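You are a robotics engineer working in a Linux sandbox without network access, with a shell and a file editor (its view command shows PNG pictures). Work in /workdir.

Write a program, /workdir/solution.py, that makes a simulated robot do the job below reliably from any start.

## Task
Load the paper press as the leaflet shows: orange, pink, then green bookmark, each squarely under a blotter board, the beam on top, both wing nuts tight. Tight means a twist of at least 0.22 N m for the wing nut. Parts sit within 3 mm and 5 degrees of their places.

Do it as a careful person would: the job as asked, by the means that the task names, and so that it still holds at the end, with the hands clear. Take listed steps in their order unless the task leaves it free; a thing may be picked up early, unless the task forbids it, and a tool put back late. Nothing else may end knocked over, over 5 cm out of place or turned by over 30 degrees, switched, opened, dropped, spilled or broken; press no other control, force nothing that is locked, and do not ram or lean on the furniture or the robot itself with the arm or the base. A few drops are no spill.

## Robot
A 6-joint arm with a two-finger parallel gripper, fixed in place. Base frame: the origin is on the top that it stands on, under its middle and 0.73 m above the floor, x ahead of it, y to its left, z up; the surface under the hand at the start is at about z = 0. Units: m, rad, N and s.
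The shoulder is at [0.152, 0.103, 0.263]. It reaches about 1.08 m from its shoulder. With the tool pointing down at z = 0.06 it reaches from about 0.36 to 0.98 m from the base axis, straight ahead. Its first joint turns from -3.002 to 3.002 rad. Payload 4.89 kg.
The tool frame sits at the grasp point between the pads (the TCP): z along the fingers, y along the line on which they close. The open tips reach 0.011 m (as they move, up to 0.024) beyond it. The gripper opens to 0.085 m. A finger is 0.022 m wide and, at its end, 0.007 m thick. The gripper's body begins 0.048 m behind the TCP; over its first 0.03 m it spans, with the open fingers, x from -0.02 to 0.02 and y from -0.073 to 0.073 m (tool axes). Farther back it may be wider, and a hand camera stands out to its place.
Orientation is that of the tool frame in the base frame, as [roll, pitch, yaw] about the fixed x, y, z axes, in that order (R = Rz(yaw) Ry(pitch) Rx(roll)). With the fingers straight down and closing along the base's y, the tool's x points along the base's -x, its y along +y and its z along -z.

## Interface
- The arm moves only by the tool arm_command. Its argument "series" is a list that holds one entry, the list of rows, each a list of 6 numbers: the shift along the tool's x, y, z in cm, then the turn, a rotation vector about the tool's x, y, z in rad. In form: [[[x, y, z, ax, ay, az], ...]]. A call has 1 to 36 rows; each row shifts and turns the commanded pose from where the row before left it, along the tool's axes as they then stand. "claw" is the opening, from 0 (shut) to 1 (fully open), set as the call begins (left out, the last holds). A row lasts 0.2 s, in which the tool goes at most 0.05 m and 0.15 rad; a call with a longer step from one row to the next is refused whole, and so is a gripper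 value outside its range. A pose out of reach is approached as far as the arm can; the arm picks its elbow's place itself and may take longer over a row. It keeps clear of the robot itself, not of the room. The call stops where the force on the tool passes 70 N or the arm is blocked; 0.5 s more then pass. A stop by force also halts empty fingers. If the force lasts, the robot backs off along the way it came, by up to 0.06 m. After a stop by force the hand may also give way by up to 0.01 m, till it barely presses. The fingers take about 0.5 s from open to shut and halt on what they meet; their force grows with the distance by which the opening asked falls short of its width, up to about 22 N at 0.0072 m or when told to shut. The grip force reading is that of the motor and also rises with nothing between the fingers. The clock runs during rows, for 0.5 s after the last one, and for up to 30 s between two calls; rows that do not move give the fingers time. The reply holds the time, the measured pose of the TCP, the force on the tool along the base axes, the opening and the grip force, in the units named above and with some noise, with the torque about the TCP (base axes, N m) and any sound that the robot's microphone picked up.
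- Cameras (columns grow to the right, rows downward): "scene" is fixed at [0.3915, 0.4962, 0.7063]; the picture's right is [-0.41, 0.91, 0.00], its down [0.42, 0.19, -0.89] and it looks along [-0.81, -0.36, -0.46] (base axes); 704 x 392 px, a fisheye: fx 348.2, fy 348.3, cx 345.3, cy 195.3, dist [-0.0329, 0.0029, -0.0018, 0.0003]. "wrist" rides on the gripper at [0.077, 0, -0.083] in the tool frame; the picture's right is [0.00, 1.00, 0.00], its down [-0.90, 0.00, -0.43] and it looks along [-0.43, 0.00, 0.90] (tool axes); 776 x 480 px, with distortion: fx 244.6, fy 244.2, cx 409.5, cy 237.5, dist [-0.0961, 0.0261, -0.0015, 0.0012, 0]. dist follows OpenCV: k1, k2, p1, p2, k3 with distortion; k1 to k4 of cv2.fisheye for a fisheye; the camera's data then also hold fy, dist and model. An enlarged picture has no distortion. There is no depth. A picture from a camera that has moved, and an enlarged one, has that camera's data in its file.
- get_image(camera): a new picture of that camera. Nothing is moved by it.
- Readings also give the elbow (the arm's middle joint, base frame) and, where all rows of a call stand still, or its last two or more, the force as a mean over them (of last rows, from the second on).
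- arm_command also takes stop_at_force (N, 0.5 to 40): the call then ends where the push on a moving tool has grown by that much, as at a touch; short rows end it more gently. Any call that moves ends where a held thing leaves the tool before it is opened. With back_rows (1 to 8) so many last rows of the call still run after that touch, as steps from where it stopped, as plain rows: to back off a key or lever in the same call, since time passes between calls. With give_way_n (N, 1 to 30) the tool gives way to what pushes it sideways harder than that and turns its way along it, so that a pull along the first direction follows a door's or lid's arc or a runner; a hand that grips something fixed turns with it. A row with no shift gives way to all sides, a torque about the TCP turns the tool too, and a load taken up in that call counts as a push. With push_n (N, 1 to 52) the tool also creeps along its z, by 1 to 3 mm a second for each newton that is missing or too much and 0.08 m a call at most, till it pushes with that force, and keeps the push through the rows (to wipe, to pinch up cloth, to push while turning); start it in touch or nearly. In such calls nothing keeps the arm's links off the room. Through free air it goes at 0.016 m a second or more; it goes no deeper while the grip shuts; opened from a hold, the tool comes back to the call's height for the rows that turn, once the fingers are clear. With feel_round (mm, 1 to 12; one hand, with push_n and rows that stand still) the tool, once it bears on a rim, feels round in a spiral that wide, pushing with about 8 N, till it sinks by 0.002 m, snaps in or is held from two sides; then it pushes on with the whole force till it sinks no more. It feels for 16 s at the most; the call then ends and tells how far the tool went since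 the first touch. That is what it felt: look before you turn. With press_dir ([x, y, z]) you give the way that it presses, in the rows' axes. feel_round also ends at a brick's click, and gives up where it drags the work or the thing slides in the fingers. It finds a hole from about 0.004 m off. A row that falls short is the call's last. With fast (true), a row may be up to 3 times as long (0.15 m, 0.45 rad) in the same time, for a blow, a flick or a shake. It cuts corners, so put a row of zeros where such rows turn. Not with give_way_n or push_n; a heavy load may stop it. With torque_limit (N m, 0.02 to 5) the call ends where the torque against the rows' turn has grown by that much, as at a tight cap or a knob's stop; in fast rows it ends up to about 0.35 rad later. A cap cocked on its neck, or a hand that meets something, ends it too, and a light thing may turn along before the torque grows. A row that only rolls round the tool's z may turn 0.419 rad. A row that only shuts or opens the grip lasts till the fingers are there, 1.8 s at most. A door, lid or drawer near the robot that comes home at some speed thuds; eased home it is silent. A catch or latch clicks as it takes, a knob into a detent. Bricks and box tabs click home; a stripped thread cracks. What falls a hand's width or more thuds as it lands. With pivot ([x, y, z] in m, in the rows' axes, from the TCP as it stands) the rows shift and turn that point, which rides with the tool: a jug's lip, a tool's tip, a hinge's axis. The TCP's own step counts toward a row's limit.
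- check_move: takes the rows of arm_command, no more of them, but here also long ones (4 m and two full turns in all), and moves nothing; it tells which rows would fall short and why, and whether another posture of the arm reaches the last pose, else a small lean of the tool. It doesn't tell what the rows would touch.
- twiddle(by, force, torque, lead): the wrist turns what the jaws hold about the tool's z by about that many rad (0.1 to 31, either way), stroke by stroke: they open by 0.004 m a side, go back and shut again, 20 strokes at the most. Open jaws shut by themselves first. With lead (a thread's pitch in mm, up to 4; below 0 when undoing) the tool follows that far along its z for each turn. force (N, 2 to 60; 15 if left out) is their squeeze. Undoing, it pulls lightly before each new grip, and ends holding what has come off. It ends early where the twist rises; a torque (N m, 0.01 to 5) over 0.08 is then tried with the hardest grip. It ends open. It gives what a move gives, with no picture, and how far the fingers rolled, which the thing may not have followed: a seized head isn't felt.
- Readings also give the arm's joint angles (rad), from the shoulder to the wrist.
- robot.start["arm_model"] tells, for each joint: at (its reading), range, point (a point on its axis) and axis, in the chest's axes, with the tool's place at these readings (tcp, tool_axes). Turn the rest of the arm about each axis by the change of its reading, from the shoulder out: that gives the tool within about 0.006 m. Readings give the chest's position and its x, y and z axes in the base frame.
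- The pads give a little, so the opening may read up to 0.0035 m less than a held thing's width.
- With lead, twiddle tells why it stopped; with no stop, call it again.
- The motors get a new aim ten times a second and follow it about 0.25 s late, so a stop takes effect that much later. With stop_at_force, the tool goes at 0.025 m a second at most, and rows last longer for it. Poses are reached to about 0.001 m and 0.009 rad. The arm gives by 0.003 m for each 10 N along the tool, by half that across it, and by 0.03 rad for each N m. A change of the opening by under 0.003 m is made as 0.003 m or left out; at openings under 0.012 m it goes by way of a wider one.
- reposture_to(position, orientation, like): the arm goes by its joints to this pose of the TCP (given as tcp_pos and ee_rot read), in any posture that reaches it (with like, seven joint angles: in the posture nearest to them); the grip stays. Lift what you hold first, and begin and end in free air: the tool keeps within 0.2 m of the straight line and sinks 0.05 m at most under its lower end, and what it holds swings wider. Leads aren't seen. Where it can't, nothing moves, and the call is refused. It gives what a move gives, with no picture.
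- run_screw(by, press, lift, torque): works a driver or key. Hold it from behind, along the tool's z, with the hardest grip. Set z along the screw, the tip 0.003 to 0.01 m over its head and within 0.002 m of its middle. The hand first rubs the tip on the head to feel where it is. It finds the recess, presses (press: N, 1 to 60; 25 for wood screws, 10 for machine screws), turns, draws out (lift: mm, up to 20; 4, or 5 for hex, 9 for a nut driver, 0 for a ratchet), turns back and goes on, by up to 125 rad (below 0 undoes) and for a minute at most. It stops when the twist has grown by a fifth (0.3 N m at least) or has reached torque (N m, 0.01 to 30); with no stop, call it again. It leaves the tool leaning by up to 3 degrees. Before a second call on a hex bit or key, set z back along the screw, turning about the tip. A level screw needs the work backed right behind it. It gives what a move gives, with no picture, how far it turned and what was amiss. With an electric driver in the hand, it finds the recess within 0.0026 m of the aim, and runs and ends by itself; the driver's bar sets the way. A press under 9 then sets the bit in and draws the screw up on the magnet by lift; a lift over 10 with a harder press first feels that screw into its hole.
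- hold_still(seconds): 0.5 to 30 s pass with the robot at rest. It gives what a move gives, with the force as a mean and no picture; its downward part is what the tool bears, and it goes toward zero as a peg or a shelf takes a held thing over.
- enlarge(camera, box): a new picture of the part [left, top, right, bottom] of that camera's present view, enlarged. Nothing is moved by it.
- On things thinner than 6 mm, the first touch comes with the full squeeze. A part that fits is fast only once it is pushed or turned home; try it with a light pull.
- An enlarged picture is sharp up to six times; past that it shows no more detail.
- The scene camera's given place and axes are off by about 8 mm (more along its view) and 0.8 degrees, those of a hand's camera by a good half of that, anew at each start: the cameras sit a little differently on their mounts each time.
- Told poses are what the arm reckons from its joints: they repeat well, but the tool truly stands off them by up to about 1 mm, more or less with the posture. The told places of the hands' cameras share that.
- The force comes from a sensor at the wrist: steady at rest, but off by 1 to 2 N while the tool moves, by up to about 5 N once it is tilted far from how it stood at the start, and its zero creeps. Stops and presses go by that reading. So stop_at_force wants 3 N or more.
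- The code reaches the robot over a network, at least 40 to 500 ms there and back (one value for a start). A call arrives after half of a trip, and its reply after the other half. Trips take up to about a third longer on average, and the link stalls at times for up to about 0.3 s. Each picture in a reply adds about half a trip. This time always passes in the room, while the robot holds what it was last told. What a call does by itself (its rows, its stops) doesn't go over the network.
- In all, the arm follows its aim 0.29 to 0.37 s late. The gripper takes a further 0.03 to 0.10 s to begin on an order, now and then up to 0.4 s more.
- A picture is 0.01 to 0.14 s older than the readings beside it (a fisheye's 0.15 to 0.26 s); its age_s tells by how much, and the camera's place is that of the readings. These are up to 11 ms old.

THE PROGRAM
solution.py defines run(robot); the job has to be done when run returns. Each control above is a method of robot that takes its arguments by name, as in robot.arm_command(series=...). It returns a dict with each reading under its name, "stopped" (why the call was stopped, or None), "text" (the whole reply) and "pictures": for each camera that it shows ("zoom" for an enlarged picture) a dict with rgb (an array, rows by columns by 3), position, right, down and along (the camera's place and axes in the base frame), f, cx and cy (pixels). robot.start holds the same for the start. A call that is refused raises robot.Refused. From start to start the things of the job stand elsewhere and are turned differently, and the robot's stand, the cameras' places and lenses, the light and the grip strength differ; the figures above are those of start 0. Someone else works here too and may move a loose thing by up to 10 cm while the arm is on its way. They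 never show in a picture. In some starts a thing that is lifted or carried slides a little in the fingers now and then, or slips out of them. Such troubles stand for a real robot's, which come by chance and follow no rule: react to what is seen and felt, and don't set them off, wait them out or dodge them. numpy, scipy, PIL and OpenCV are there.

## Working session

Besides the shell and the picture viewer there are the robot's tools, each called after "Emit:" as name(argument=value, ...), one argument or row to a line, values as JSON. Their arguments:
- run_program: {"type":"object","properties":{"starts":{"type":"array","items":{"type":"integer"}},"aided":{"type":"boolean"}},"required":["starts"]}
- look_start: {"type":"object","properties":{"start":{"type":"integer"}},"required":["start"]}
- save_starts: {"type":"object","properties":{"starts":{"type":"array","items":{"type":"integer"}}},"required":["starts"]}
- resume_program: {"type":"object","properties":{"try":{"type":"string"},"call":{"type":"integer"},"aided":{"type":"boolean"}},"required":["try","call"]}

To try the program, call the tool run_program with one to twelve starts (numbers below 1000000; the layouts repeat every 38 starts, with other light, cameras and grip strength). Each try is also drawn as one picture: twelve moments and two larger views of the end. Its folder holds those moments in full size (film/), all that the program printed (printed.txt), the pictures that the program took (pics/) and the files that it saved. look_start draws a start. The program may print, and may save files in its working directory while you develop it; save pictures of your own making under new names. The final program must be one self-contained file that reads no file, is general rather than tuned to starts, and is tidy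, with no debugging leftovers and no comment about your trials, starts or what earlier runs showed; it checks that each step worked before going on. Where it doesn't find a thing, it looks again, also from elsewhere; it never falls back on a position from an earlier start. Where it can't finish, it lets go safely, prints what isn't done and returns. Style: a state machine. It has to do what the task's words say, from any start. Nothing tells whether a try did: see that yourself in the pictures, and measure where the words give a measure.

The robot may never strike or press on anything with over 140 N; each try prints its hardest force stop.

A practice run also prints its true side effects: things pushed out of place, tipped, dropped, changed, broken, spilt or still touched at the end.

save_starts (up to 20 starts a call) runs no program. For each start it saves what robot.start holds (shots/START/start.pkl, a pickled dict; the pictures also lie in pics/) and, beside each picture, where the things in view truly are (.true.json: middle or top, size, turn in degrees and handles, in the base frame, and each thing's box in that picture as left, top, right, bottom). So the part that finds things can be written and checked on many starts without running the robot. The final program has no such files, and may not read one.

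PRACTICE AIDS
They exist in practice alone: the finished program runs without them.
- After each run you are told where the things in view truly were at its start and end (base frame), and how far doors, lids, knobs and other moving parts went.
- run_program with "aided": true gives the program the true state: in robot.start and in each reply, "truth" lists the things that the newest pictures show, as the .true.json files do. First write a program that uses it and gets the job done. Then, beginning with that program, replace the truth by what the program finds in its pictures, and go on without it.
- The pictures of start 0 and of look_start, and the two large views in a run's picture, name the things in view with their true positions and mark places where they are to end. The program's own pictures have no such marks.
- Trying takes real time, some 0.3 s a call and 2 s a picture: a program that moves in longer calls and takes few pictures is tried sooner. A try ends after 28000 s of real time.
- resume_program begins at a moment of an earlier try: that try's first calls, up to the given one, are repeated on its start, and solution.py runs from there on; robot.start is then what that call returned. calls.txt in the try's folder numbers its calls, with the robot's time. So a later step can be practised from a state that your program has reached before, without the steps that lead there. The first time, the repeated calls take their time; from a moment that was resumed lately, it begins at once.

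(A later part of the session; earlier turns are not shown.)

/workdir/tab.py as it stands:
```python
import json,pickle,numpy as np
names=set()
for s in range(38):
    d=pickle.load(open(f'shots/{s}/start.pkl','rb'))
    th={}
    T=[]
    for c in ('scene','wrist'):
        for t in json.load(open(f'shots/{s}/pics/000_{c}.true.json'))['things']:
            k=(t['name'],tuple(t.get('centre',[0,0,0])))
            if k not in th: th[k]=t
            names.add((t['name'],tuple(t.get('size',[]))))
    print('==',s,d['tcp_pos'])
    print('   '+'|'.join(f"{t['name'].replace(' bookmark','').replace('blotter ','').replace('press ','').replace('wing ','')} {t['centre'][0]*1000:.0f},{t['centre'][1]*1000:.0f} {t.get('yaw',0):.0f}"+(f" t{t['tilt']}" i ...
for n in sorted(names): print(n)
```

```bash
cd /workdir && cat src/20_vision.py
```

```text
# ---------------------------------------------------------------- pictures

class Camera:
    """What is learnt about the hand camera: its error on the mount, its colour cast,
    and the offset of its told places from the tool's readings."""

    def __init__(self):
        self.mount, self.cast, self.offset = np.zeros(6), np.zeros(3), np.zeros(3)
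        self.terms, self.gaps = 0.2 * np.eye(5)[:2], np.zeros(2)

    def compare(self, position, tool):
        """Takes note of a told place; gives how far the tool has crept since its reading."""
        self.terms = np.vstack([self.terms, np.hstack([np.eye(3)[:, :2], tool[:3, :3]])])
        self.gaps = np.append(self.gaps, position - tool[:3, 3])
        solution = np.linalg.lstsq(self.terms, self.gaps, rcond=None)[0]
        self.offset[:2] = solution[:2]
        return self.gaps[-3:] - self.terms[-3:] @ solution


class View:
    """One picture of the hand camera, with the tool's pose when it was taken."""

    def __init__(self, picture, camera, tool, opening):
        self.camera, self.tool = camera, tool
        self.rgb = np.asarray(picture["rgb"], np.float32)
        left, _, right = np.linalg.svd(np.array([picture[k] for k in ("right", "down", "along")]).T)
        self.told = pose(picture["position"], left @ right)
        self.focal = np.array([picture["f"], picture.get("fy", picture["f"])], float)
        self.centre = np.array([picture["cx"], picture["cy"]], float) - 0.5
        self.dist = picture.get("dist")
        self.hidden = np.zeros(self.rgb.shape[:2], np.uint8)
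        for low, high in hand_boxes(opening)[:-1]:
            self.hide(apply(tool, box_corners(low, high)))

    @property
    def frame(self):
        return nudged(shifted(self.told, -self.camera.offset), self.camera.mount)

    def project(self, points):
        local = apply(inverse(self.frame), points)
        xy = np.clip(local[..., :2] / np.maximum(local[..., 2:], 1e-3), -4, 4)
        if self.dist is not None:
            k1, k2, p1, p2, k3 = self.dist
            x, y = xy[..., 0], xy[..., 1]
            r2 = x * x + y * y
            gain = 1 + r2 * (k1 + r2 * (k2 + r2 * k3))
            xy = np.stack([x * gain + 2 * p1 * x * y + p2 * (r2 + 2 * x * x),
                           y * gain + p1 * (r2 + 2 * y * y) + 2 * p2 * x * y], -1)
        return xy * self.focal + self.centre

    def sample(self, image, pixels):
        grid = np.asarray(pixels, np.float32).reshape(len(pixels), -1, 2)
        values = cv2.remap(image, grid, None, cv2.INTER_LINEAR, borderMode=cv2.BORDER_REPLICATE)
        return values.reshape(pixels.shape[:-1] + image.shape[2:])

    def hide(self, points):
        """Marks what a convex body covers in the picture."""
        blends = np.linspace(0, 1, 5)[:, None, None, None]
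        points = (points[:, None] * blends + points[None] * (1 - blends)).reshape(-1, 3)
        hull = cv2.convexHull(np.round(self.project(points)).astype(np.int32))
        cv2.fillConvexPoly(self.hidden, hull, 1)
        cv2.polylines(self.hidden, [hull], True, 1, 5)

    def sees(self, pixels, margin=3):
        height, width = self.hidden.shape
        inside = ((pixels >= margin) & (pixels <= (width - 1 - margin, height - 1 - margin))).all(-1)
        index = np.clip(np.round(pixels), 0, (width - 1, height - 1)).astype(int)
        return inside & (self.hidden[index[..., 1], index[..., 0]] == 0)

    def colour(self, rgb):
        """Logarithmic colour without the camera's cast."""
        return np.log(rgb + 8) - self.camera.cast

    def from_above(self, middle, half, height, step):
        """The plane at that height, redrawn as a map: colours, what is seen, the points."""
        xs, ys = (np.arange(c - h, c + h, step) for c, h in zip(middle[:2], np.broadcast_to(half, 2)))
        points = np.stack([*np.meshgrid(xs, ys), np.full((len(ys), len(xs)), height)], -1)
        pixels = self.project(points)
        blur = 0.45 * step * self.focal[0] / max(self.frame[2, 3] - height, 0.05)
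        smooth = cv2.GaussianBlur(self.rgb, (0, 0), max(blur, 0.5))
        return self.sample(smooth, pixels), self.sees(pixels), points


# ---------------------------------------------------------------- edge models

STEP, LINE = 0, 1


class Edges:
    """Points on a flat part's edges, each with the way off the part's face, its sort
    (a step in colour or a printed line) and the side or hole that it belongs to."""

    def __init__(self):
        self.rows, self.groups = [], 0

    def add(self, points, ways, sort, span):
        for point, way in zip(points, ways):
            self.rows.append((*point, *way, sort, span, self.groups))
        self.groups += 1
        table = np.array(self.rows)
        self.points, self.ways = table[:, :3], table[:, 3:6]
        self.sort, self.span, self.group = table[:, 6], table[:, 7], table[:, 8].astype(int)
        return self

    def rectangle(self, length, width, sort=STEP):
        for way, along, reach, run, count in ((Y, X, width, length, 22), (X, Y, length, width, 10)):
            steps = np.linspace(-1, 1, count)[:, None] * (run / 2 - 0.005)
            for side in (-1, 1):
                self.add(side * way * reach / 2 + steps * along, [side * way] * count, sort, 1.8)
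        return self

    def circles(self, x, y, z, radius, outward):
        rays = rays_at(np.arange(12) * np.pi / 6)
        for side in (-1, 1):
            self.add((side * x, y, z) + radius * rays, rays if outward else -rays, STEP, 0.4)
        return self

    def seen_in(self, view, frame):
        """The points, their pixels, the normals there and the pixels for each mm."""
        world, ways = apply(frame, self.points), self.ways @ frame[:3, :3].T
        pixels = view.project(world)
        along = view.project(world + MM * np.cross(frame[:3, 2], ways)) - pixels
        across = view.project(world + MM * ways) - pixels
        normals = unit(along[:, ::-1] * (1, -1))
        scale = (across * normals).sum(1)
        return (self.points, pixels, normals * np.sign(scale)[:, None], np.abs(scale) + 1e-6,
                along * self.span[:, None], self.sort, self.group)


MODEL = {kind: Edges().rectangle(*SIZE[kind][:2]) for kind in SIZE}
MODEL["base"] = Edges().rectangle(0.2484, 0.0886).rectangle(*OUTLINE, LINE)     # its edges are rounded
MODEL["board"].rectangle(*OUTLINE, LINE).circles(STUD_X, 0, 0, HOLE_R, False)
MODEL["beam"].circles(STUD_X, 0, 0, HOLE_R, False)
MODEL["outline"] = Edges().rectangle(*OUTLINE, LINE)


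class PressEdges(Edges):
    """The base's rim, as far as a stack of that height leaves it in sight, and the tops of the studs."""

    def __init__(self, height):
        super().__init__()
        self.height = height
        self.rectangle(0.2484, 0.0886).circles(STUD_X, 0, STUD_TOP, 0.00305, True)

    def seen_in(self, view, frame):
        eye = apply(inverse(frame), view.frame[:3, 3])
        hidden = np.zeros(len(self.points), bool)
        for z in np.linspace(0, self.height, 6):
            passing = self.points + (eye - self.points) * z / eye[2]
            hidden |= (np.abs(passing[:, :2]) < (0.117, 0.031 if z < 0.032 else 0.025)).all(1)
        hidden &= self.points[:, 2] == 0
        return tuple(column[~hidden] for column in super().seen_in(view, frame))


class Matches:
    """Where the edges of a model are found in one picture, within reach (mm) of a pose."""

    def __init__(self, view, model, frame, reach):
        self.view = view
        self.points, pixels, self.normals, self.scale, along, sort, self.group = model.seen_in(view, frame)
        self.visible = view.sees(pixels)
        window = np.maximum(reach * self.scale, 1.5)
        limit = np.ceil(window[self.visible].max(initial=2)) + 8
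        steps = np.arange(-limit, limit + 0.1, 0.5)
        grid = (pixels[:, None, None] + steps[:, None, None] * self.normals[:, None, None]
                + np.linspace(-1, 1, 5)[:, None] * along[:, None, None])
        profile = view.sample(view.rgb, grid).mean(2)
        profile = cv2.GaussianBlur(profile, (9, 1), 1.5)
        light = profile.mean(2)
        slope = np.gradient(profile, axis=1) * 2
        change = np.sqrt(slope.mean(2) ** 2 + 5 * slope.var(2))
        side = int(np.clip(2.4 * np.median(self.scale), 4, 10))
        valley = np.minimum(np.roll(light, side, 1), np.roll(light, -side, 1)) - light
        is_line = (sort == LINE)[:, None]
        response = np.where(is_line, -light, change)
        strength = np.where(is_line, valley / 2, change)
        peak = (response >= np.roll(response, 1, 1)) & (response > np.roll(response, -1, 1))
        strength = np.where(peak & (np.abs(steps) <= window[:, None]), strength, 0)
        floor = 0.8 + 0.008 * light[:, len(steps) // 2]
        share = np.where(is_line, 0.8, 0.45)
        good = strength >= np.maximum(share * strength.max(1, keepdims=True), floor[:, None])
        first = np.clip(good.argmax(1), 1, len(steps) - 2)
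        a, b, c = (response[np.arange(len(first)), first + k] for k in (-1, 0, 1))
        offset = steps[first] + 0.25 * (a - c) / np.minimum(a - 2 * b + c, -1e-6)
        self.found = self.visible & good.any(1)
        self.targets = pixels + np.where(self.found, offset, 0)[:, None] * self.normals

    def errors(self, frame):
        """How far each edge point lies off its find, in pixels."""
        return ((self.view.project(apply(frame, self.points)) - self.targets) * self.normals).sum(1)

    def agree(self, frame, tolerance=0.5):
        return self.found & (np.abs(self.errors(frame)) < np.maximum(tolerance * self.scale, 0.9))


def robust_solve(errors_of, spreads, softness, rounds=4):
    """Parameters that make the errors small.  spreads tell how far each may stray from 0;
    errors well beyond softness count as outliers."""
    spreads = np.asarray(spreads, float)
    x, free = np.zeros(len(spreads)), np.flatnonzero(spreads)
    errors = errors_of(x)
    jacobian = np.stack([(errors_of(1e-5 * np.eye(len(x))[i]) - errors) / 1e-5 for i in free], 1)
    for _ in range(rounds):
        weights = 1 / (1 + (errors / softness) ** 2) ** 2
        normal = jacobian.T @ (jacobian * weights[:, None]) + np.diag(spreads[free] ** -2.0)
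        x[free] -= np.linalg.solve(normal, jacobian.T @ (weights * errors) + x[free] / spreads[free] ** 2)
        errors = errors_of(x)
    return x


LYING = (0.02, 0.02, 0, 0, 0, 0.2)              # slides and turns in its plane only
LEVEL = (0.02, 0.02, 0.01, 0, 0, 0.2)           # and may lie higher or lower
FREE = (0.02, 0.02, 0.01, 0.1, 0.1, 0.2)
HELD = (0.02, 0.005, 0.01, 0.005, 0.1, 0.05)    # the pads leave it little room to roll


class Fit:
    """A model laid on the pictures, with the share of its edges that they bear out."""

    def __init__(self, views, model, frame, freedom, reaches=(5, 3, 1.5, 1)):
        for reach in reaches:
            matches = [Matches(view, model, frame, reach) for view in views]
            softness = np.concatenate([np.maximum(0.5 * reach * m.scale, 0.7)[m.found] for m in matches])
            if len(softness) < 12:
                break
            frame = nudged(frame, robust_solve(
                lambda x: np.concatenate([m.errors(nudged(frame, x))[m.found] for m in matches]),
                freedom, softness))
        self.frame = frame
        self.matches = [Matches(view, model, frame, 1.2) for view in views]
        visible = np.concatenate([m.visible for m in self.matches])
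        agree = np.concatenate([m.agree(frame) for m in self.matches])
        group = np.concatenate([m.group for m in self.matches])
        self.seen = visible.mean() if len(visible) else 0.0
        self.score = agree.sum() / max(visible.sum(), 1)
        counts = np.bincount(group, visible)
        shares = np.bincount(group, agree) / np.maximum(counts, 1)
        self.sides, self.rim = shares[counts > 4], shares[:4][counts[:4] > 4]


# ---------------------------------------------------------------- finding flat parts

def edge_field(rgb, seen):
    """Edge strength (0 to 1) times the doubled direction of the edge, as two planes."""
    colour = np.log(rgb + 12)
    colour = 3 * colour - 2 * colour.mean(2, keepdims=True)
    dx, dy = (cv2.Sobel(colour, cv2.CV_32F, i, 1 - i) / 8 for i in (1, 0))
    field = np.stack([(dx * dx - dy * dy).mean(2), (2 * dx * dy).mean(2)], -1)
    field /= (dx * dx + dy * dy).mean(2)[..., None] + 0.025 ** 2
    field *= cv2.erode(seen.astype(np.uint8), np.ones((3, 3)))[..., None]
    return cv2.GaussianBlur(field, (0, 0), 1.0)


def search(view, model, middle, half, height, count):
    """Likely poses of a part that lies flat at about that height, the best first."""
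    step = 0.002
    rgb, seen, points = view.from_above(middle, np.add(half, 0.13), height, step)
    field = edge_field(rgb, seen)
    size = [cv2.getOptimalDFTSize(n + 70) for n in seen.shape]
    spectrum = np.fft.fft2(field[..., 0] + 1j * field[..., 1], size)
    weight = 1 / np.sqrt(np.bincount(model.group))[model.group]
    best, best_yaw = np.full(seen.shape, -1.0), np.zeros(seen.shape)
    for yaw in np.radians(np.arange(0, 180, 2.5)):
        rotation = turn(Z * yaw)
        spots = np.round(model.points @ rotation.T / step).astype(int)
        ways = model.ways @ rotation.T
        pattern = np.zeros(size, np.complex64)
        np.add.at(pattern, (spots[:, 1], spots[:, 0]), weight * (ways[:, 0] + 1j * ways[:, 1]) ** 2)
        score = np.fft.ifft2(spectrum * np.fft.fft2(pattern).conj()).real[:seen.shape[0], :seen.shape[1]]
        best_yaw[score > best] = yaw
        best = np.maximum(best, score)
    best[(np.abs(points[..., :2] - middle[:2]) > half).any(-1)] = -1
    poses = []
    for _ in range(count):
        row, column = np.unravel_index(best.argmax(), best.shape)
        poses.append(flat_pose(points[row, column], best_yaw[row, column]))
        cv2.circle(best, (int(column), int(row)), 5, -1, -1)
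    return poses


def bookmark_kind(colours):
    """The bookmark that most of these logarithmic colours speak for, or None."""
    red, green, blue = colours.T
    votes = {"green": (green - red > 0.08) & (green - blue > 0.025),
             "pink": (red - green > 0.06) & (blue - green > 0.04),
             "orange": (red - green > -0.02) & (red - blue > 0.35) & (green - blue > 0.15)}
    kind = max(votes, key=lambda name: votes[name].sum())
    not_glaring = (colours.min(1) < np.log(205)).sum()
    return kind if votes[kind].sum() > max(0.4 * not_glaring, 3) else None


def face_colours(view, frame, xs, ys):
    """The colours that the picture shows at a grid of points on a part's top face."""
    pixels = view.project(apply(frame, [(x, y, 0) for x in xs for y in ys]))
    return view.colour(view.sample(view.rgb, pixels)[view.sees(pixels)])


def looks_like(kind, view, frame):
    """Whether the colours inside a fitted outline are those of that kind of part."""
    face = face_colours(view, frame, np.linspace(-0.068, 0.068, 15), np.linspace(-0.018, 0.018, 5))
    if len(face) < 15:
        return False
    if kind in BOOKMARKS:
        return bookmark_kind(face) == kind
    if kind in ("base", "board"):
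        return np.median(face[:, 2] - face[:, 0]) > -0.15 and bookmark_kind(face) is None
    return kind != "beam" or np.median(face[:, 0] - face[:, 1]) > -0.03


def has_holes(view, frame):
    """Whether the picture is dark where a board or the beam has its holes."""
    spots = np.array([-0.0015, 0, 0.0015])
    ends = [(face_colours(view, frame, x + spots, spots), face_colours(view, frame, x + spots, (-0.012, 0.012)))
            for x in (-STUD_X, STUD_X)]
    return all(np.median(hole) < np.median(wood) - 0.2 for hole, wood in ends if len(hole) and len(wood))


def convincing(kind, view, fit):
    if fit.seen < 0.5 or len(fit.rim) < 3 or not looks_like(kind, view, fit.frame):
        return False
    if kind in BOOKMARKS:
        return fit.score > 0.72 and fit.rim.min() > 0.3
    outlined = (fit.rim < 0.3).sum() <= 1 and (fit.score > 0.6 or fit.rim.mean() > 0.8)
    return outlined and (kind in FIXTURES or has_holes(view, fit.frame) or (kind == "board" and fit.score > 0.78))


def fit_part(views, kind, seed):
    """A flat part fitted from a seed: level where that suits the pictures, else aslant."""
    level = Fit(views, MODEL[kind], seed, LEVEL)
    if level.score > 0.88 or kind in FIXTURES:
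        return level
    aslant = Fit(views, MODEL[kind], level.frame, FREE, (8, 5, 5, 3, 1.5, 1))
    return aslant if aslant.score > level.score + 0.1 else level


def find_parts(view, kind, middle, half, heights):
    """All parts of a kind that the picture shows around a place, the clearest first."""
    fits = [fit_part([view], kind, seed) for height in heights
            for seed in search(view, MODEL[kind], np.asarray(middle), half, height, 12)
            if looks_like(kind, view, seed)]
    distinct = []
    for fit in sorted(fits, key=lambda fit: -fit.score):
        if (convincing(kind, view, fit) and -0.006 < fit.frame[2, 3] < 0.11
                and all(apart(fit.frame, other) > 0.025 for other in distinct)):
            distinct.append(same_way_round(fit.frame))
    return distinct


def colour_cast(view, middle):
    """The camera's colour cast, taken from the grey top around a place."""
    rgb, seen, _ = view.from_above(middle, (0.3, 0.4), 0, 0.004)
    colour = np.log(rgb[seen] + 8)
    return np.median(colour - colour.mean(1, keepdims=True), 0)


def calibrate(camera, views, frame):
    """Finds the camera's error on its mount from pictures of the base's printed outline taken
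    from several sides.  Gives the base's pose, or None where the pictures disagree."""
    matches, height = [], SIZE["base"][2]
    for view in views:
        seeds = search(view, MODEL["base"], frame[:3, 3], 0.03, height, 4)
        seeds = [Fit([view], MODEL["base"], same_way_round(seed, frame[:3, 0]), FREE, (8, 5, 3)).frame
                 for seed in seeds]
        best = max((Fit([view], MODEL["outline"], seed, FREE, (3, 1.5, 1)) for seed in seeds),
                   key=lambda fit: fit.score)
        if best.score > 0.8 and best.seen > 0.8 and best.sides.min() > 0.5:
            matches += best.matches
    if len(matches) < len(views) - 1:
        return None
    spreads = np.array([0.02, 0.02, 0.03, 0.04, 0.04, 0.04, 0.1, 0.1, 0.0005, 0, 0, 0.5])
    for softness in (50, 10, 2, 1, 1):
        mount = camera.mount.copy()
        frame = pose((*frame[:2, 3], height), frame[:3, :3])

        def errors_of(x):
            camera.mount = mount + x[:6]
            return np.concatenate([m.errors(nudged(frame, x[6:]))[m.found] for m in matches])

        x = robust_solve(errors_of, spreads, softness)
        camera.mount, frame = mount + x[:6], nudged(frame, x[6:])
    return frame if all(m.agree(frame, 0.8).mean() > 0.7 for m in matches) else None
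```

```bash
cd /workdir && cat src/30_nuts.py src/50_plan.py; cat dev/trace.py; cat dev/sub.py; cat dev/lg.sh
```

```text
# ---------------------------------------------------------------- finding wing nuts

def nut_pieces():
    """The corners of the nut's three convex pieces: the hub and the two wings."""
    angles = np.arange(28) * np.pi / 14
    hub = [(r * np.cos(a), r * np.sin(a), z) for a in angles for r, z in ((HUB_R, 0), (HUB_R - 0.0003, HUB_H))]
    wings = [[(side * x, y, z) for x, z in WING for y in (-WING_T / 2, WING_T / 2)] for side in (-1, 1)]
    return [np.array(piece) for piece in (hub, *wings)]


NUT_PIECES = nut_pieces()
NUT_POINTS = np.vstack(NUT_PIECES)


class NutOutline:
    """The edge model of a nut: its silhouette, which depends on the view."""

    @staticmethod
    def seen_in(view, frame):
        scale = view.focal[0] * MM / apply(inverse(view.frame), frame[:3, 3])[2]
        corners = [view.project(apply(frame, piece)).astype(np.float32) for piece in NUT_PIECES]
        orders = [cv2.convexHull(c, returnPoints=False).ravel() for c in corners]
        points, normals, groups = [], [], []
        for k, (piece, flat, order) in enumerate(zip(NUT_PIECES, corners, orders)):
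            ring = np.append(order, order[0])
            runs = np.diff(flat[ring], axis=0)
            ends = np.append(0, np.cumsum(np.linalg.norm(runs, axis=1)))
            for at in np.arange(0.3 * scale, ends[-1], 1.2 * scale):
                i = np.searchsorted(ends, at) - 1
                share = (at - ends[i]) / (ends[i + 1] - ends[i])
                pixel = flat[ring[i]] + share * runs[i]
                if all(cv2.pointPolygonTest(corners[j][orders[j]], tuple(map(float, pixel)), True) < -0.7 * scale
                       for j in range(3) if j != k):
                    normal = unit(runs[i][::-1] * (1, -1))
                    points.append(piece[ring[i]] * (1 - share) + piece[ring[i + 1]] * share)
                    normals.append(normal * np.sign(normal @ (pixel - flat.mean(0))))
                    groups.append(k)
        points, normals = np.array(points), np.array(normals)
        return (points, view.project(apply(frame, points)), normals, np.full(len(points), scale),
                0.3 * scale * normals[:, ::-1] * (1, -1), np.full(len(points), STEP), np.array(groups))


def nut_top():
    """The edges of an upright nut that show from above: the hub's rim, the hole, the wings' ridges."""
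    model = Edges()
    for start in (35, 215):
        rays = rays_at(np.radians(start + np.linspace(0, 110, 8)))
        model.add(0.0089 * rays + HUB_H * Z, rays, STEP, 0.4)
    rays = rays_at(np.arange(14) * np.pi / 7)
    model.add(0.0042 * rays + HUB_H * Z, -rays, STEP, 0.3)
    ridge = MM * np.array([(12.5, 21.5), (14, 22), (15.5, 22), (17, 22), (18.5, 21.4)])
    for end, side in itertools.product((-1, 1), repeat=2):
        model.add([(end * x, side * 0.0017, z) for x, z in ridge], [side * Y] * len(ridge), STEP, 0.5)
    return model


NUT_TOP = nut_top()


def brass_map(view, scale):
    """How much each pixel looks like a nut (0 to 1): brass, or a small glare beside brass.
    scale gives the pixels for each mm."""
    rgb = cv2.GaussianBlur(view.rgb, (0, 0), np.clip(0.2 * scale, 0.7, 1.3))
    red, green, blue = np.moveaxis(view.colour(rgb), -1, 0)
    yellow = np.minimum(2 * green - red - blue, 0.6 * (red - blue))
    brass = np.clip((yellow - 0.13) / 0.2, 0, 1) * np.clip((0.62 - (red - green)) / 0.08, 0, 1)
    brass[view.hidden > 0] = 0
    glare = np.clip((rgb[..., :2].min(2) - 228) / 12, 0, 1) * (rgb[..., 2] <= rgb[..., 0] + 4)
    count, labels, stats, _ = cv2.connectedComponentsWithStats((glare > 0).astype(np.uint8))
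    beside = np.bincount(labels[cv2.dilate(brass, np.ones((7, 7))) > 0.3], minlength=count) > 0
    keep = beside & (stats[:, cv2.CC_STAT_AREA] < 520 * scale ** 2)
    return np.maximum(brass, glare * keep[labels]).astype(np.float32)


def brass_spots(view, middle, half, height):
    """Places where the picture shows a patch of brass of about a nut's size, the best first."""
    scale = view.focal[0] * MM / (view.frame[2, 3] - height)
    _, seen, points = view.from_above(middle, half, height, 0.002)
    brass = cv2.GaussianBlur(brass_map(view, scale), (0, 0), max(scale, 0.5))
    patch = view.sample(brass, view.project(points)) * seen
    area, wider = (4 * cv2.boxFilter(patch, -1, (n, n), normalize=False) for n in (19, 33))      # in square mm
    density = cv2.GaussianBlur(patch, (0, 0), 5)
    merit = np.minimum(area, 400) - 1.5 * (wider - area)
    peaks = (density == cv2.dilate(density, np.ones((15, 15)))) & (area > 60) & (area < 750) & (merit > -150)
    return list(points[peaks][np.argsort(-merit[peaks])][:6])


class NutView:
    """A close picture reduced to the nut that lies nearest to a place."""

    def __init__(self, view, place):
        self.scale = view.focal[0] * MM / apply(inverse(view.frame), place)[2]
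        brass = brass_map(view, self.scale)
        gap = np.ones((int(1.2 * self.scale) | 1,) * 2, np.uint8)
        joined = cv2.morphologyEx((brass > 0.5).astype(np.uint8), cv2.MORPH_CLOSE, gap)
        _, labels, stats, centres = cv2.connectedComponentsWithStats(joined)
        away = np.linalg.norm(centres - view.project(place), axis=1) / self.scale
        area = stats[:, cv2.CC_STAT_AREA] / self.scale ** 2
        merit = np.where((area > 40) & (area < 1300), area.clip(0, 300) - 8 * away, -np.inf)
        merit[0] = -np.inf
        self.valid = np.isfinite(merit.max())
        best = merit.argmax()
        near = (np.linalg.norm(centres - centres[best], axis=1) < 18 * self.scale) & (area > 10) & (area < 1300)
        near[0] = False
        self.mask = near[labels].astype(np.uint8)
        self.view = copy.copy(view)
        self.view.rgb = np.dstack([200 * np.maximum(brass, cv2.erode(joined, np.ones((3, 3))))] * 3)
        self.shrink = min(1.0, 1.5 / self.scale)
        self.small, self.blind = (cv2.resize(m, None, fx=self.shrink, fy=self.shrink, interpolation=cv2.INTER_AREA) > 0
                                  for m in (self.mask, view.hidden))
        self.centre = np.argwhere(self.mask)[:, ::-1].mean(0) if self.valid else None

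    def overlap(self, frame, centred=False):
        """The share of the silhouette of a nut at this pose that matches the picture."""
        drawn = np.zeros(self.small.shape, np.uint8)
        pixels = self.view.project(apply(frame, NUT_POINTS))
        if centred:
            pixels += self.centre - self.view.project(apply(frame, NUT_MIDDLE))
        corners = np.round(((pixels + 0.5) * self.shrink - 0.5) * 16).astype(np.int32)
        for piece in np.split(corners, np.cumsum([len(p) for p in NUT_PIECES])[:-1]):
            cv2.fillConvexPoly(drawn, cv2.convexHull(piece), 1, shift=4)
        drawn = (drawn > 0) & ~self.blind
        return (drawn & self.small).sum() / max((drawn | self.small).sum(), 1)


NUT_FREE = (0.01, 0.01, 0.01, 0.4, 0.4, 0.4)


def fit_nut(close, seeds, freedom=NUT_FREE, reaches=(4, 3, 2, 1.5, 1, 0.7)):
    """The best fit of a nut to close pictures from these seeds, or None."""
    views = [c.view for c in close]
    fits = [Fit(views, NutOutline, seed, freedom, reaches) for seed in seeds]
    for fit in fits:
        fit.overlap = np.mean([c.overlap(fit.frame) for c in close])
    best = max(fits, key=lambda fit: fit.score + fit.overlap)
    return best if best.score > 0.55 and best.overlap > 0.55 else None


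def find_nut(views, place):
    """The pose of the nut that two or more close pictures show near a place, however it lies; or None."""
    close = [c for c in (NutView(view, place) for view in views) if c.valid]
    if len(close) < 2:
        return None
    place = place + robust_solve(
        lambda x: np.concatenate([c.view.project(place + x) - c.centre for c in close]), [0.03] * 3, 1e4)

    def likeliest(attitudes, count):
        turns = [turn(Z * yaw) @ turn(X * np.radians(tilt)) @ turn(Z * np.radians(spin))
                 for tilt, spins in attitudes for spin in spins for yaw in np.radians(np.arange(0, 360, 15))]
        guesses = [pose(place - rotation @ NUT_MIDDLE, rotation) for rotation in turns]
        return sorted(guesses, key=lambda guess: sum(c.overlap(guess, centred=True) for c in close))[-count:]

    for guess in likeliest([(0, (0, 7.5))], 8)[::-2]:
        upright = Fit(views, NUT_TOP, guess, (0.01, 0.01, 0.01, 0, 0, 0.2), (3, 2, 1.5, 1, 0.7))
        if upright.score > 0.72:
            return upright.frame
    fit = fit_nut(close, likeliest([(0, [0]), (30, (0, 45, 90, 135)), (60, (0, 30, 60, 90, 120, 150)), (180, [0]),
                                    (90, (-45, -22, 0, 22, 45, 90)), (120, (-25, 0, 25, 90)), (150, (0, 90))], 8))
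    return None if fit is None else fit.frame


# ---------------------------------------------------------------- room for the hand

CAMERA_BOX = ((0.03, -0.024, -0.125), (0.095, 0.024, -0.078))
WRIST_BOXES = [((-0.04, -0.04, -0.19), (0.04, 0.04, -0.15)), ((-0.055, -0.055, -0.29), (0.055, 0.055, -0.19))]
BACK_LIMIT = (pose((0.455, 0, 0), turn(Y * 0.35)), (0, -2, -0.1), (0.2, 2, 0.29))      # keeps off the leaflet's slope
TIP_FLATS = np.array([(-0.0205, 0, 0.0155), (0.0205, 0, 0.0155)])       # where a nut's wings are widest
NUT_SPAN = 0.041
STANDING_LEAN = -1.2        # the tool's lean as it stands a nut on the table
FALLS_UPRIGHT = 0.4         # a nut let go at up to this tilt surely drops onto its hub


def box_surface(low, high, spacing):
    axes = [np.linspace(a, b, int(np.ceil((b - a) / spacing)) + 1) for a, b in zip(low, high)]
    points = np.stack(np.meshgrid(*axes), -1).reshape(-1, 3)
    return points[(np.isclose(points, low) | np.isclose(points, high)).any(1)]


@functools.lru_cache
def hand_points(opening):
    boxes = hand_boxes(opening) + [CAMERA_BOX] + WRIST_BOXES
    return np.vstack([box_surface(low, high, 0.004 if high[2] > 0 else 0.007 if high[2] > -0.07 else 0.02)
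                      for low, high in boxes])


def clearance(points, boxes):
    """About the least distance from the points to the boxes (frame, low corner, high corner)."""
    least = 1.0
    for frame, low, high in boxes:
        local = apply(inverse(frame), points)
        beyond = np.maximum(low - local, local - high).T
        least = min(least, np.maximum(np.maximum(beyond[0], beyond[1]), beyond[2]).min())
        if least < 0:
            break
    return least


def room_for(hand, grip, obstacles):
    """The least room that the hand has as it comes in to a pose."""
    room = clearance(apply(grip, hand), obstacles)
    return room if room < 0 else min(room, clearance(apply(grip @ pose((0, 0, -0.02)), hand), obstacles))


def box_under(frame, kind, margin=0.0):
    """A flat part with all that is under it."""
    low, high = part_box(kind)
    return frame, (low[0], low[1] - margin, -0.2), (high[0], high[1] + margin, 0)


def post_box(frame, x, y, radius, top):
    return frame, (x - radius, y - radius, -0.05), (x + radius, y + radius, top)


def nut_box(place):
    return pose(place), (-0.022, -0.022, -0.03), (0.022, 0.022, 0.013)


def is_upright(nut):
    return tilt_of(nut) < 0.3


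class NutGrip:
    """A way to take a nut: from wing tip to wing tip, or across the wings merely to move it."""

    def __init__(self, nut, quarter, skew, lean, slide, depth, gap):
        self.by_tips, self.upright = quarter % 2 == 1, is_upright(nut)
        axes = pointing_down(yaw_of(nut) + quarter * np.pi / 2 + skew, lean)
        points = apply(nut, NUT_POINTS)
        across = points @ axes[:, 1]
        self.span = np.ptp(across)
        self.opening, reach = round(self.span + gap, 3), finger_reach(self.span)
        holds = apply(nut, TIP_FLATS if self.by_tips else [(0, 0, 0.008 if self.upright else 0.021)])
        middle = holds.mean(0)
        tool = pose(middle + axes @ (slide, across.min() + self.span / 2 - middle @ axes[:, 1], depth - reach), axes)
        lowest = apply(tool, [(x, 0, reach) for x in (-0.011, 0.011)])[:, 2].min()
        self.tool = shifted(tool, Z * max(max(points[:, 2].min(), 0) + 0.001 - lowest, 0))
        self.held = inverse(self.tool) @ nut
        holds = apply(inverse(self.tool), holds)
        bite = reach + WING_T / 2 - holds[:, 2].max()
        self.holds = bite > 0.0015 and np.abs(holds[:, 0]).max() < 0.0105
        self.stands_it = self.by_tips and self.held[0, 2] > 0.3     # the wings point to the camera's side
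        self.merit = 150 * min(bite, 0.008) + 100 * gap - 10 * abs(skew)
        if self.upright:
            self.merit += 4 * self.by_tips - 10 * abs(lean) - 100 * abs(slide)
        else:
            left_over = tilt_of(pose(rotation=pointing_down(0, STANDING_LEAN)) @ self.held)
            self.merit += (self.stands_it * np.clip(2.5 - 3 * (left_over - FALLS_UPRIGHT), 0.5, 2.5)
                           - 2 * abs(lean) - 60 * abs(slide - 0.003 * self.stands_it))


def nut_grips(nut, obstacles):
    """The grips on a nut that touch nothing else, the best first; room adds to a grip's merit."""
    choices = itertools.product(range(4), (0, 0.15, -0.15, 0.3, -0.3), (0, 0.2, -0.2, 0.35, -0.35, 0.55),
                                (0, -0.003, 0.003, -0.006, 0.006), (0.008, 0.004, 0), (0.008, 0.005))
    waiting = sorted((grip for grip in (NutGrip(nut, *choice) for choice in choices) if grip.holds),
                     key=lambda grip: grip.merit)
    free = []
    while waiting or free:
        if free and (not waiting or free[-1].merit >= waiting[-1].merit):
            yield free.pop()
            continue
        grip = waiting.pop()
        room = room_for(hand_points(grip.opening), grip.tool, obstacles)
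        if room > 0.0003:
            grip.merit -= 500 * max(0.004 - room, 0)
            free = sorted(free + [grip], key=lambda grip: grip.merit)
# ---- dev tracing (not part of the final program)
import pickle as _pk, time as _t, traceback as _tb
_LOG=open('log.txt','w'); _SHOTS=[]
np.set_printoptions(precision=2,suppress=True,linewidth=200)
def _log(*a): print(*a,file=_LOG,flush=True)
def _fr(f): return '(%.1f %.1f %.1f|%.1f %.1f %.1f)'%(*(f[:3,3]*1e3),*np.degrees(rotvec_of(f[:3,:3] if f[2,2]>-.2 else f[:3,:3]@np.diag([1.,-1,-1]))))
def _sh(v):
    if isinstance(v,np.ndarray) and v.shape==(4,4): return _fr(v)
    if isinstance(v,(float,np.floating)): return '%.4f'%v
    if isinstance(v,(list,tuple)): return '['+' '.join(_sh(x) for x in v[:6])+']'
    if isinstance(v,Fit): return 'Fit%s s%.2f seen%.2f %s'%(_fr(v.frame),v.score,v.seen,v.sides)
    if isinstance(v,np.ndarray) and v.shape==(3,): return str(np.round(v*1e3))
    if callable(v): return getattr(v,'__name__','fn')
    return str(v)[:60] if isinstance(v,(str,int,bool,np.ndarray,np.bool_,type(None))) else type(v).__name__
_note=Arm.note; _N=[0,0.]
def _note2(s,r):
    _note(s,r); _N[1]=r['time_s']
    extra=[l for l in r['text'].split('\n') if l.split(':')[0] not in ('time_s','tcp_pos','ee_rot','ft_force','wrist_torque','gripper_width','grip_force','joint angles','elbow','chest position','chest axes',"joints allow a turn about the tool's z of")]
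    _log('      #%d t%.1f %s w%.1f g%.1f F%s Tz%.3f q6 %.2f %s'%(_N[0],r['time_s'],_fr(s.tool),s.opening*1e3,s.squeeze,s.force,s.torque[2],s.roll,' / '.join(extra)))
Arm.note=_note2
_vo=Arm.view_of
def _vo2(s,r):
    v=_vo(s,r); p=r['pictures'].get('zoom') or r['pictures']['wrist']; v.index=len(_SHOTS)
    _SHOTS.append(dict(pic={**p,'rgb':cv2.imencode('.png',np.asarray(p['rgb']))[1]},tool=s.tool.copy(),w=s.opening,mount=s.camera.mount.copy(),cast=s.camera.cast.copy(),offset=s.camera.offset.copy(),truth=r.get('truth'),call=_N[0]))
    _log('      #%d picture %d'%(_N[0],v.index)); return v
Arm.view_of=_vo2
def _wrap(owner,name):
    f=getattr(owner,name) if not isinstance(owner,dict) else owner[name]
    def g(*a,**k):
        if not isinstance(owner,dict) and name not in _QUIET: _log('>',name,*[_sh(x) for x in a[1:]])
        t0=_t.process_time()
        try: r=f(*a,**k)
        except Setback as e: _log('  !',name,'SETBACK',e); raise
        x=''
        if name=='measure_held': x=_fr(a[0].held)
        if name=='take_nut': g_=a[0].grip; x='tips %s stands %s span %.4f %s'%(g_.by_tips,g_.stands_it,g_.span,_fr(g_.tool))
        if name=='check_press': x=_fr(a[0].press)
        _log('  <',name,_sh(r),x,'(%.1fs)'%(_t.process_time()-t0)); return r
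    g.__name__=name
    if isinstance(owner,dict): owner[name]=g
    else: setattr(owner,name,g)
_QUIET=('way_clear','measure_held','check_press','press_is_unchanged','is_seated','brass_seen')
for _n,_f in list(vars(Job).items()):
    if callable(_f) and not _n.startswith('_') and _n not in ('seat','press_points','sightings','is_loose','grips_for','hover','overview','obstacles','stud','over_stud','press_boxes','fit_press','is_untried','is_wanted','choose','parking_poses','let_go','side_of','in_lane','seated_tool'): _wrap(Job,_n)
for _n in ('find_parts','calibrate','find_nut','fit_nut','brass_spots'): _wrap(globals(),_n)
class _Count:
    def __init__(s,r): s._r=r; s.start=r.start; s.Refused=r.Refused
    def __getattr__(s,n):
        def f(**k): _N[0]+=1; return getattr(s._r,n)(**k)
        return f
def _freeze(o):
    if isinstance(o,(Job,Arm,Camera,View,NutGrip)):
        d={k:_freeze(v) for k,v in vars(o).items() if k not in ('robot','overviews','rgb','hidden') and not (k=='camera' and isinstance(o,View)) and not callable(v)}
        return ('OBJ',type(o).__name__,d)
    return copy.deepcopy(o)
def _thaw(o):
    if isinstance(o,tuple) and len(o)==3 and isinstance(o[0],str) and o[0]=='OBJ':
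        x=object.__new__(globals()[o[1]]); x.__dict__.update({k:_thaw(v) for k,v in o[2].items()}); return x
    return o
_STATES=[]; _RESUME=globals().get('_RESUME'); _JOB=[]
_init=Job.__init__
def _init2(s,robot):
    _JOB.append(s)
    if _RESUME is None: return _init(s,robot)
    class _NoArm:
        def __init__(s,r): pass
    A=globals()['Arm']; globals()['Arm']=_NoArm; _init(s,robot); globals()['Arm']=A
    s.__dict__.update(_thaw(_RESUME[2]).__dict__); a=s.arm; a.robot=robot; a.first_view.camera=a.camera; a.first_view.rgb=np.zeros((480,776,3)); _N[0]=_RESUME[0]
    first=getattr(s,_RESUME[1])
    def once():
        del s.choose; return first
    s.choose=once
Job.__init__=_init2
def _state(name):
    f=getattr(Job,name)
    def g(s):
        _STATES.append((_N[0],name,_freeze(s))); _log('== STATE',name,'at call',_N[0]); return f(s)
    g.__name__=name; setattr(Job,name,g)
for _n in list(vars(Job)):
    if _n.split('_')[0] in ('find','take','lay','park','start','finish','recover','drag','carry_part','review','screw','tighten','put') or _n in ('check_layer','carry_part'): _state(_n)
_run=run
def run(robot):
    try: _run(_Count(robot))
    except Exception: _log(_tb.format_exc()); print(_tb.format_exc()[-500:])
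    finally:
        _pk.dump(_SHOTS,open('shots.pkl','wb')); _pk.dump(_STATES,open('states.pkl','wb'))
def _reaches(s,*targets):
    t=s.robot.check_move(series=s.series(s.path(targets,0.2,0.4)))['text']; ok='fall short' not in t
    if not ok: _log('   unreachable',_fr(targets[-1]),t.replace('\n',' ')[:200])
    return ok
Arm.reaches=_reaches
def sub(p,*pairs):
    p='/workdir/'+p; s=open(p).read()
    for a,b in pairs:
        assert a in s,'MISSING: '+a
        s=s.replace(a,b)
    open(p,'w').write(s)
def between(p,a,b,new):
    """replace from marker a up to (not incl.) marker b"""
    p='/workdir/'+p; s=open(p).read(); i=s.index(a); j=s.index(b,i) if b else len(s)
    open(p,'w').write(s[:i]+new+s[j:])
#!/bin/bash
# lg.sh RUN from to [all] : log between two calls
awk -v a=$2 -v b=$3 -v all=$4 '{ if (match($0,/^ +#[0-9]+/)) { n=substr($0,RSTART,RLENGTH); gsub(/[ #]/,"",n); n+=0; isn=1 } else isn=0; if (n>=a && n<=b && (all!="" || !isn || $0 ~ /stopped|reach|heard|picture/)) print }' /workdir/runs/$1*/log.txt | sed 's/the force on the tool changed by as much as was asked.*/FORCE/; s/; the commanded pose.*//; s/ mean force.*//; s/^ \+/ /' | cut -c1-200
```

```bash
cd /workdir && sed -n 258,290p src/60_job.py; ls runs; python tab.py | head -50
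```

```text
    def find_part(self):
        kind = self.kind
        leads = [] if self.lead is None else [self.lead]
        self.lead = None
        for guess in itertools.chain(leads, self.sightings(kind, [SIZE[kind][2] + 0.012])):
            if self.is_loose(kind, guess):
                self.part = self.inspect(kind, guess)
                if self.part is not None:
                    return self.take_part
        raise Setback(f"the {kind} was not found")

    def grips_for(self, kind):
        """Tool poses on the part that leave the hand room there and in the press, the best first."""
        _, width, thickness = SIZE[kind]
        leans = (0, 0.08, 0.16, -0.16, 0.3, -0.3)
        if kind in BOOKMARKS:
            on_rails = abs(self.part[2, 3] - RAIL_TOP - thickness) < 0.003 and tilt_of(self.part) < 0.05
            leans = (0, -0.25, PINCH_LEAN) if on_rails else (PINCH_LEAN, PINCH_LEAN - 0.2)
        hand = hand_points(width + 0.010)
        for heading, lean, along in itertools.product((0, np.pi), leans, (0, 0.025, -0.025)):
            tips = pose((along, 0, 0.007 * abs(np.sin(lean)) - TIP_DEPTH[kind]), pointing_down(0, lean))
            grip = tips @ pose((0, 0, -finger_reach(width)))
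            here = self.part @ flat_pose((0, 0, 0), heading) @ grip
            if all(clearance(apply(shifted(tool, 0.007 * Z), hand), self.press_boxes()) > 0.001
                   for tool in (here, self.seat(self.layers + 1) @ grip)):
                yield here

    def take_part(self):
        arm, kind = self.arm, self.kind
        width = SIZE[kind][1]
        self.lead, self.nut, self.putting_down = self.part, None, False
        grip = next((g for g in self.grips_for(kind) if self.is_untried(g) and arm.can_come_to(g)), None)
        if grip is None or len(self.bad_grips) >= 2:
002_start1
004_start0
005_start0
006_start0
007_start10
007_start2
007_start28
008_start12
008_start13
008_start14
008_start19
008_start22
008_start23
008_start25
008_start3
008_start31
008_start32
008_start37
008_start6
009_start11
010_start11
011_start11
012_start11
012_start12
012_start14
012_start19
012_start2
012_start23
012_start25
012_start28
013_start0
013_start11
014_start0
014_start11
015_start5
016_start11
016_start14
016_start5
017_start5
018_start11
018_start14
018_start5
019_start11
020_start11
020_start28
021_start1
021_start7
022_start7
023_start7
024_start7
025_start7
026_start7
027_start7
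028_start7
029_start7
030_start7
031_start7
032_start0
032_start1
032_start11
032_start14
033_start0
033_start1
033_start11
033_start14
034_start11
== 0 [0.5525, -0.258, 0.2765]
   board 208,-827 -88|board 289,-825 -88|board 371,-822 -88|green 222,-288 -78|orange 302,-271 -78|pink 383,-254 -78|base 251,-547 -87|beam 416,-512 -85|leaflet 570,-558 -91|nut 90,-628 -162 t90|nut 352,-668 -85 t90
== 1 [0.4103, -0.2311, 0.2817]
   board 227,-818 -87|board 309,-814 -87|board 391,-811 -87|green 235,-266 -94|orange 317,-272 -94|orange t-shirt 301,53 0|pink 399,-278 -94|base 241,-544 -92|beam 415,-530 -90|leaflet 556,-534 -89|shirt basket 310,50 0|nut 117,-386 -23 t90|nut 144,-603 -23 t90
== 2 [0.4142, -0.2478, 0.3082]
   board 215,-817 -83|board 296,-808 -83|board 378,-798 -83|green 210,-278 -91|orange 292,-280 -91|orange t-shirt 301,53 0|pink 374,-281 -91|base 245,-530 -90|beam 415,-530 -90|leaflet 560,-551 -91|shirt basket 310,50 0|nut 302,-628 91 t90|nut 333,-402 52 t90
== 3 [0.1142, -0.6241, 0.258]
   board 227,-846 -79|board 308,-831 -79|board 388,-816 -79|green 216,-289 -77|orange 296,-270 -77|pink 376,-251 -77|base 246,-530 -87|beam 415,-530 -90|nut 131,-556 4 t90|nut 351,-439 69 t90
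== 4 [0.1833, -0.567, 0.3039]
   board 214,-861 -95|board 296,-869 -95|board 377,-877 -95|green 222,-311 -103|orange 302,-330 -103|pink 381,-349 -103|base 241,-599 -90|beam 415,-580 -90|leaflet 571,-580 -91|nut 152,-652 -65 t90|nut 314,-588 103 t90
== 5 [-0.1775, -0.7554, 0.2766]
   board 224,-803 -82|board 305,-792 -82|board 386,-781 -82|green 210,-277 -87|orange 292,-273 -87|pink 374,-270 -87|base 245,-530 -90|beam 415,-530 -90|nut 159,-495 18 t90|nut 316,-472 -80 t90
== 6 [0.038, -0.4678, 0.3492]
   board 241,-762 -92|board 323,-765 -92|board 405,-768 -92|green 238,-229 -98|orange 319,-240 -98|pink 400,-251 -98|base 245,-480 -90|beam 415,-480 -90|nut 119,-385 102 t90|nut 340,-585 150 t90
== 7 [0.4291, -0.2309, 0.3095]
   board 237,-819 -94|board 319,-824 -94|board 401,-830 -94|green 237,-274 -90|orange 319,-274 -90|orange t-shirt 301,53 0|pink 401,-274 -90|base 245,-530 -90|beam 415,-530 -90|leaflet 562,-530 -89|shirt basket 310,50 0|nut 38,-641 144 t90|nut 118,-581 132 t90
== 8 [0.3964, -0.4065, 0.3124]
   board 234,-772 -92|board 316,-774 -92|board 398,-777 -92|green 242,-237 -86|orange 324,-231 -86|pink 406,-224 -86|base 248,-485 -92|beam 415,-480 -90|leaflet 568,-453 -92|nut 111,-535 155 t90|nut 338,-615 -55 t90
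== 9 [0.2439, -0.4982, 0.2971]
   board 237,-793 -96|board 319,-802 -96|board 400,-811 -96|green 207,-289 -87|orange 289,-285 -87|pink 371,-280 -87|base 245,-530 -90|beam 417,-509 -87|leaflet 565,-519 -91|nut 137,-475 -80 t90|nut 324,-525 121 t90
== 10 [0.3348, -0.3258, 0.2591]
   board 208,-797 -101|board 288,-813 -101|board 369,-829 -101|green 233,-280 -88|orange 315,-277 -88|orange t-shirt 301,53 0|pink 397,-274 -88|base 245,-530 -90|beam 415,-530 -90|leaflet 557,-526 -90|shirt basket 310,50 0|nut 332,-633 14 t90|nut 360,-385 4 t90
== 11 [0.172, -0.4208, 0.3412]
   board 219,-728 -86|board 301,-722 -86|board 383,-716 -86|green 212,-166 -95|orange 294,-173 -95|pink 376,-181 -95|base 256,-440 -89|beam 419,-428 -87|nut 70,-492 -33 t90|nut 135,-447 53 t90
== 12 [0.4575, -0.1925, 0.3206]
   board 245,-715 -89|board 327,-714 -89|board 409,-713 -89|green 208,-191 -86|orange 290,-186 -86|pink 372,-181 -86|base 245,-430 -90|beam 415,-430 -90|leaflet 565,-413 -90|nut 113,-503 173 t90|nut 337,-570 -174
== 13 [0.5868, -0.2057, 0.3061]
   board 239,-741 -89|board 321,-739 -89|board 403,-737 -89|green 220,-227 -85|orange 302,-220 -85|pink 383,-213 -85|base 249,-483 -91|beam 416,-467 -92|leaflet 566,-497 -92|nut 347,-541 91 t90|nut 355,-464 -107 t90
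== 14 [0.5267, -0.2486, 0.2679]
   board 212,-873 -95|board 294,-880 -95|board 375,-886 -95|green 227,-330 -94|orange 309,-336 -94|orange t-shirt 301,3 0|pink 390,-342 -94|base 245,-598 -89|beam 415,-580 -90|leaflet 564,-570 -92|shirt basket 310,0 0|nut 352,-552 70 t90|nut 357,-630 -90
== 15 [-0.1922, -0.7519, 0.3061]
   board 234,-808 -88|board 316,-805 -88|board 397,-802 -88|green 220,-271 -92|orange 301,-274 -92|pink 383,-278 -92|base 245,-530 -90|beam 419,-530 -95|nut 127,-700 166 t90|nut 337,-544 -89 t90
== 16 [-0.0071, -0.4738, 0.324]
   board 234,-731 -91|board 316,-732 -91|board 398,-733 -91|green 240,-189 -88|orange 322,-186 -88|pink 404,-183 -88|base 245,-430 -90|beam 416,-446 -95|nut 139,-496 -105 t90|nut 147,-394 -32 t90
== 17 [0.0311, -0.5939, 0.2779]
   board 221,-819 -93|board 303,-824 -93|board 385,-829 -93|green 234,-293 -86|orange 316,-288 -86|pink 398,-282 -86|base 240,-555 -90|beam 415,-530 -90|nut 33,-631 10 t90|nut 136,-619 -132 t90
== 18 [0.1419, -0.5655, 0.3238]
   board 229,-819 -88|board 311,-817 -88|board 393,-814 -88|green 233,-285 -90|orange 315,-285 -90|pink 397,-285 -90|base 245,-530 -90|beam 417,-520 -88|nut 145,-359 -20 t90|nut 319,-608 -130 t90
== 19 [0.3123, -0.4551, 0.3351]
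   board 234,-825 -93|board 316,-829 -93|board 398,-833 -93|green 216,-261 -99|orange 297,-274 -99|pink 378,-287 -99|base 245,-530 -90|beam 415,-530 -90|leaflet 564,-547 -89|nut 340,-396 -19|nut 358,-557 69 t90
== 20 [-0.1181, -0.7674, 0.2656]
   board 231,-796 -91|board 313,-798 -91|board 395,-799 -91|green 210,-296 -82|orange 291,-285 -82|pink 372,-274 -82|base 245,-530 -90|beam 415,-530 -90|nut 107,-638 -21 t90|nut 324,-654 58 t90
== 21 [0.3118, -0.4484, 0.3286]
   board 204,-816 -83|board 286,-806 -83|board 367,-796 -83|green 239,-268 -99|orange 320,-281 -99|pink 401,-293 -99|base 245,-530 -90|beam 417,-532 -95|leaflet 567,-517 -90|nut 93,-585 -79 t90|nut 326,-473 153 t90
== 22 [0.3955, -0.2951, 0.2972]
   board 242,-771 -87|board 324,-766 -87|board 405,-761 -87|green 216,-212 -97|orange 297,-221 -97|pink 379,-231 -97|base 245,-480 -90|beam 415,-480 -90|leaflet 572,-453 -90|nut 5,-611 -46 t90|nut 335,-368 121 t90
== 23 [0.1678, -0.4287, 0.3026]
   board 220,-831 -88|board 302,-827 -88|board 384,-824 -88|green 237,-282 -85|orange 319,-275 -85|pink 401,-268 -85|base 245,-530 -90|beam 416,-555 -88|nut 328,-414 -26 t90|nut 343,-626 80 t90
== 24 [-0.0385, -0.5592, 0.2772]
   board 233,-805 -90|board 315,-805 -90|board 397,-806 -90|green 217,-284 -86|orange 299,-278 -86|pink 381,-272 -86|base 254,-546 -87|beam 415,-530 -90|nut 149,-434 1 t90|nut 356,-648 -97 t90Exception ignored on flushing sys.stdout:
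BrokenPipeError: [Errno 32] Broken pipe
```

```bash
cd /workdir && grep -n "SETBACK\|STATE recover" runs/033_start14/log.txt | head -20; grep -c STATE runs/033_start14/log.txt; grep "== STATE" runs/033_start14/log.txt | awk '{printf "%s:%s ",$3,$6}'
```

```text
134:  ! find_nut SETBACK a wing nut was not found
135:== STATE recover at call 76
182:  ! find_nut SETBACK a wing nut was not found
183:== STATE recover at call 102
314:  ! carry_part SETBACK the press is not as it was left
315:== STATE recover at call 166
368:  ! align SETBACK stopped in row 4: the held thing left the tool
369:  ! thread_part SETBACK stopped in row 4: the held thing left the tool
370:  ! lay_part SETBACK stopped in row 4: the held thing left the tool
371:== STATE recover at call 188
382:  ! check_layer SETBACK the board does not lie in its place
383:== STATE recover at call 192
423:  ! carry_part SETBACK the press is not as it was left
424:== STATE recover at call 214
694:  ! carry_part SETBACK the press is not as it was left
695:== STATE recover at call 339
855:  ! check_press SETBACK stopped in row 17: the held thing left the tool
856:  ! start_nut SETBACK stopped in row 17: the held thing left the tool
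857:== STATE recover at call 414
1183:  ! check_press SETBACK stopped in row 7: the held thing left the tool
129
find_press:0 find_nut:26 take_nut:32 park_nut:39 find_nut:46 find_nut:52 recover:76 find_nut:78 recover:102 find_nut:104 find_part:130 take_part:134 carry_part:141 lay_part:145 check_layer:150 find_part:152 take_part:156 carry_part:163 recover:166 put_back:166 review_stack:171 find_part:173 take_part:177 carry_part:184 lay_part:187 recover:188 check_layer:190 recover:192 find_part:194 take_part:203 carry_part:211 recover:214 put_back:214 review_stack:217 find_part:219 take_part:223 carry_part:230 lay_part:233 check_layer:243 find_part:245 take_part:251 carry_part:258 lay_part:262 check_layer:267 find_part:269 take_part:277 carry_part:284 lay_part:288 check_layer:295 find_part:297 take_part:301 carry_part:308 lay_part:312 check_layer:317 find_part:319 take_part:328 carry_part:336 recover:339 put_back:339 review_stack:344 find_part:346 take_part:350 carry_part:358 lay_part:361 check_layer:368 find_part:370 take_part:376 carry_part:383 lay_part:387 check_layer:398 find_nut:400 take_nut:406 start_nut:413 recover:414 find_nut:416 take_nut:429 start_nut:436 screw_down:442 screw_down:447 screw_down:452 screw_down:457 screw_down:463 screw_down:468 screw_down:473 screw_down:478 screw_down:483 screw_down:488 screw_down:493 screw_down:498 find_nut:500 take_nut:515 park_nut:522 find_nut:529 take_nut:535 park_nut:542 find_nut:549 take_nut:555 park_nut:562 find_nut:569 take_nut:575 start_nut:582 recover:583 find_nut:585 take_nut:600 start_nut:665 park_nut:669 find_nut:676 take_nut:682 start_nut:689 screw_down:695 screw_down:700 screw_down:705 screw_down:710 screw_down:715 screw_down:720 screw_down:725 screw_down:730 screw_down:735 screw_down:740 screw_down:745 screw_down:750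 tighten:752 tighten:759 tighten:767 tighten:774 tighten:780 tighten:786 tighten:792 finish:798 
```

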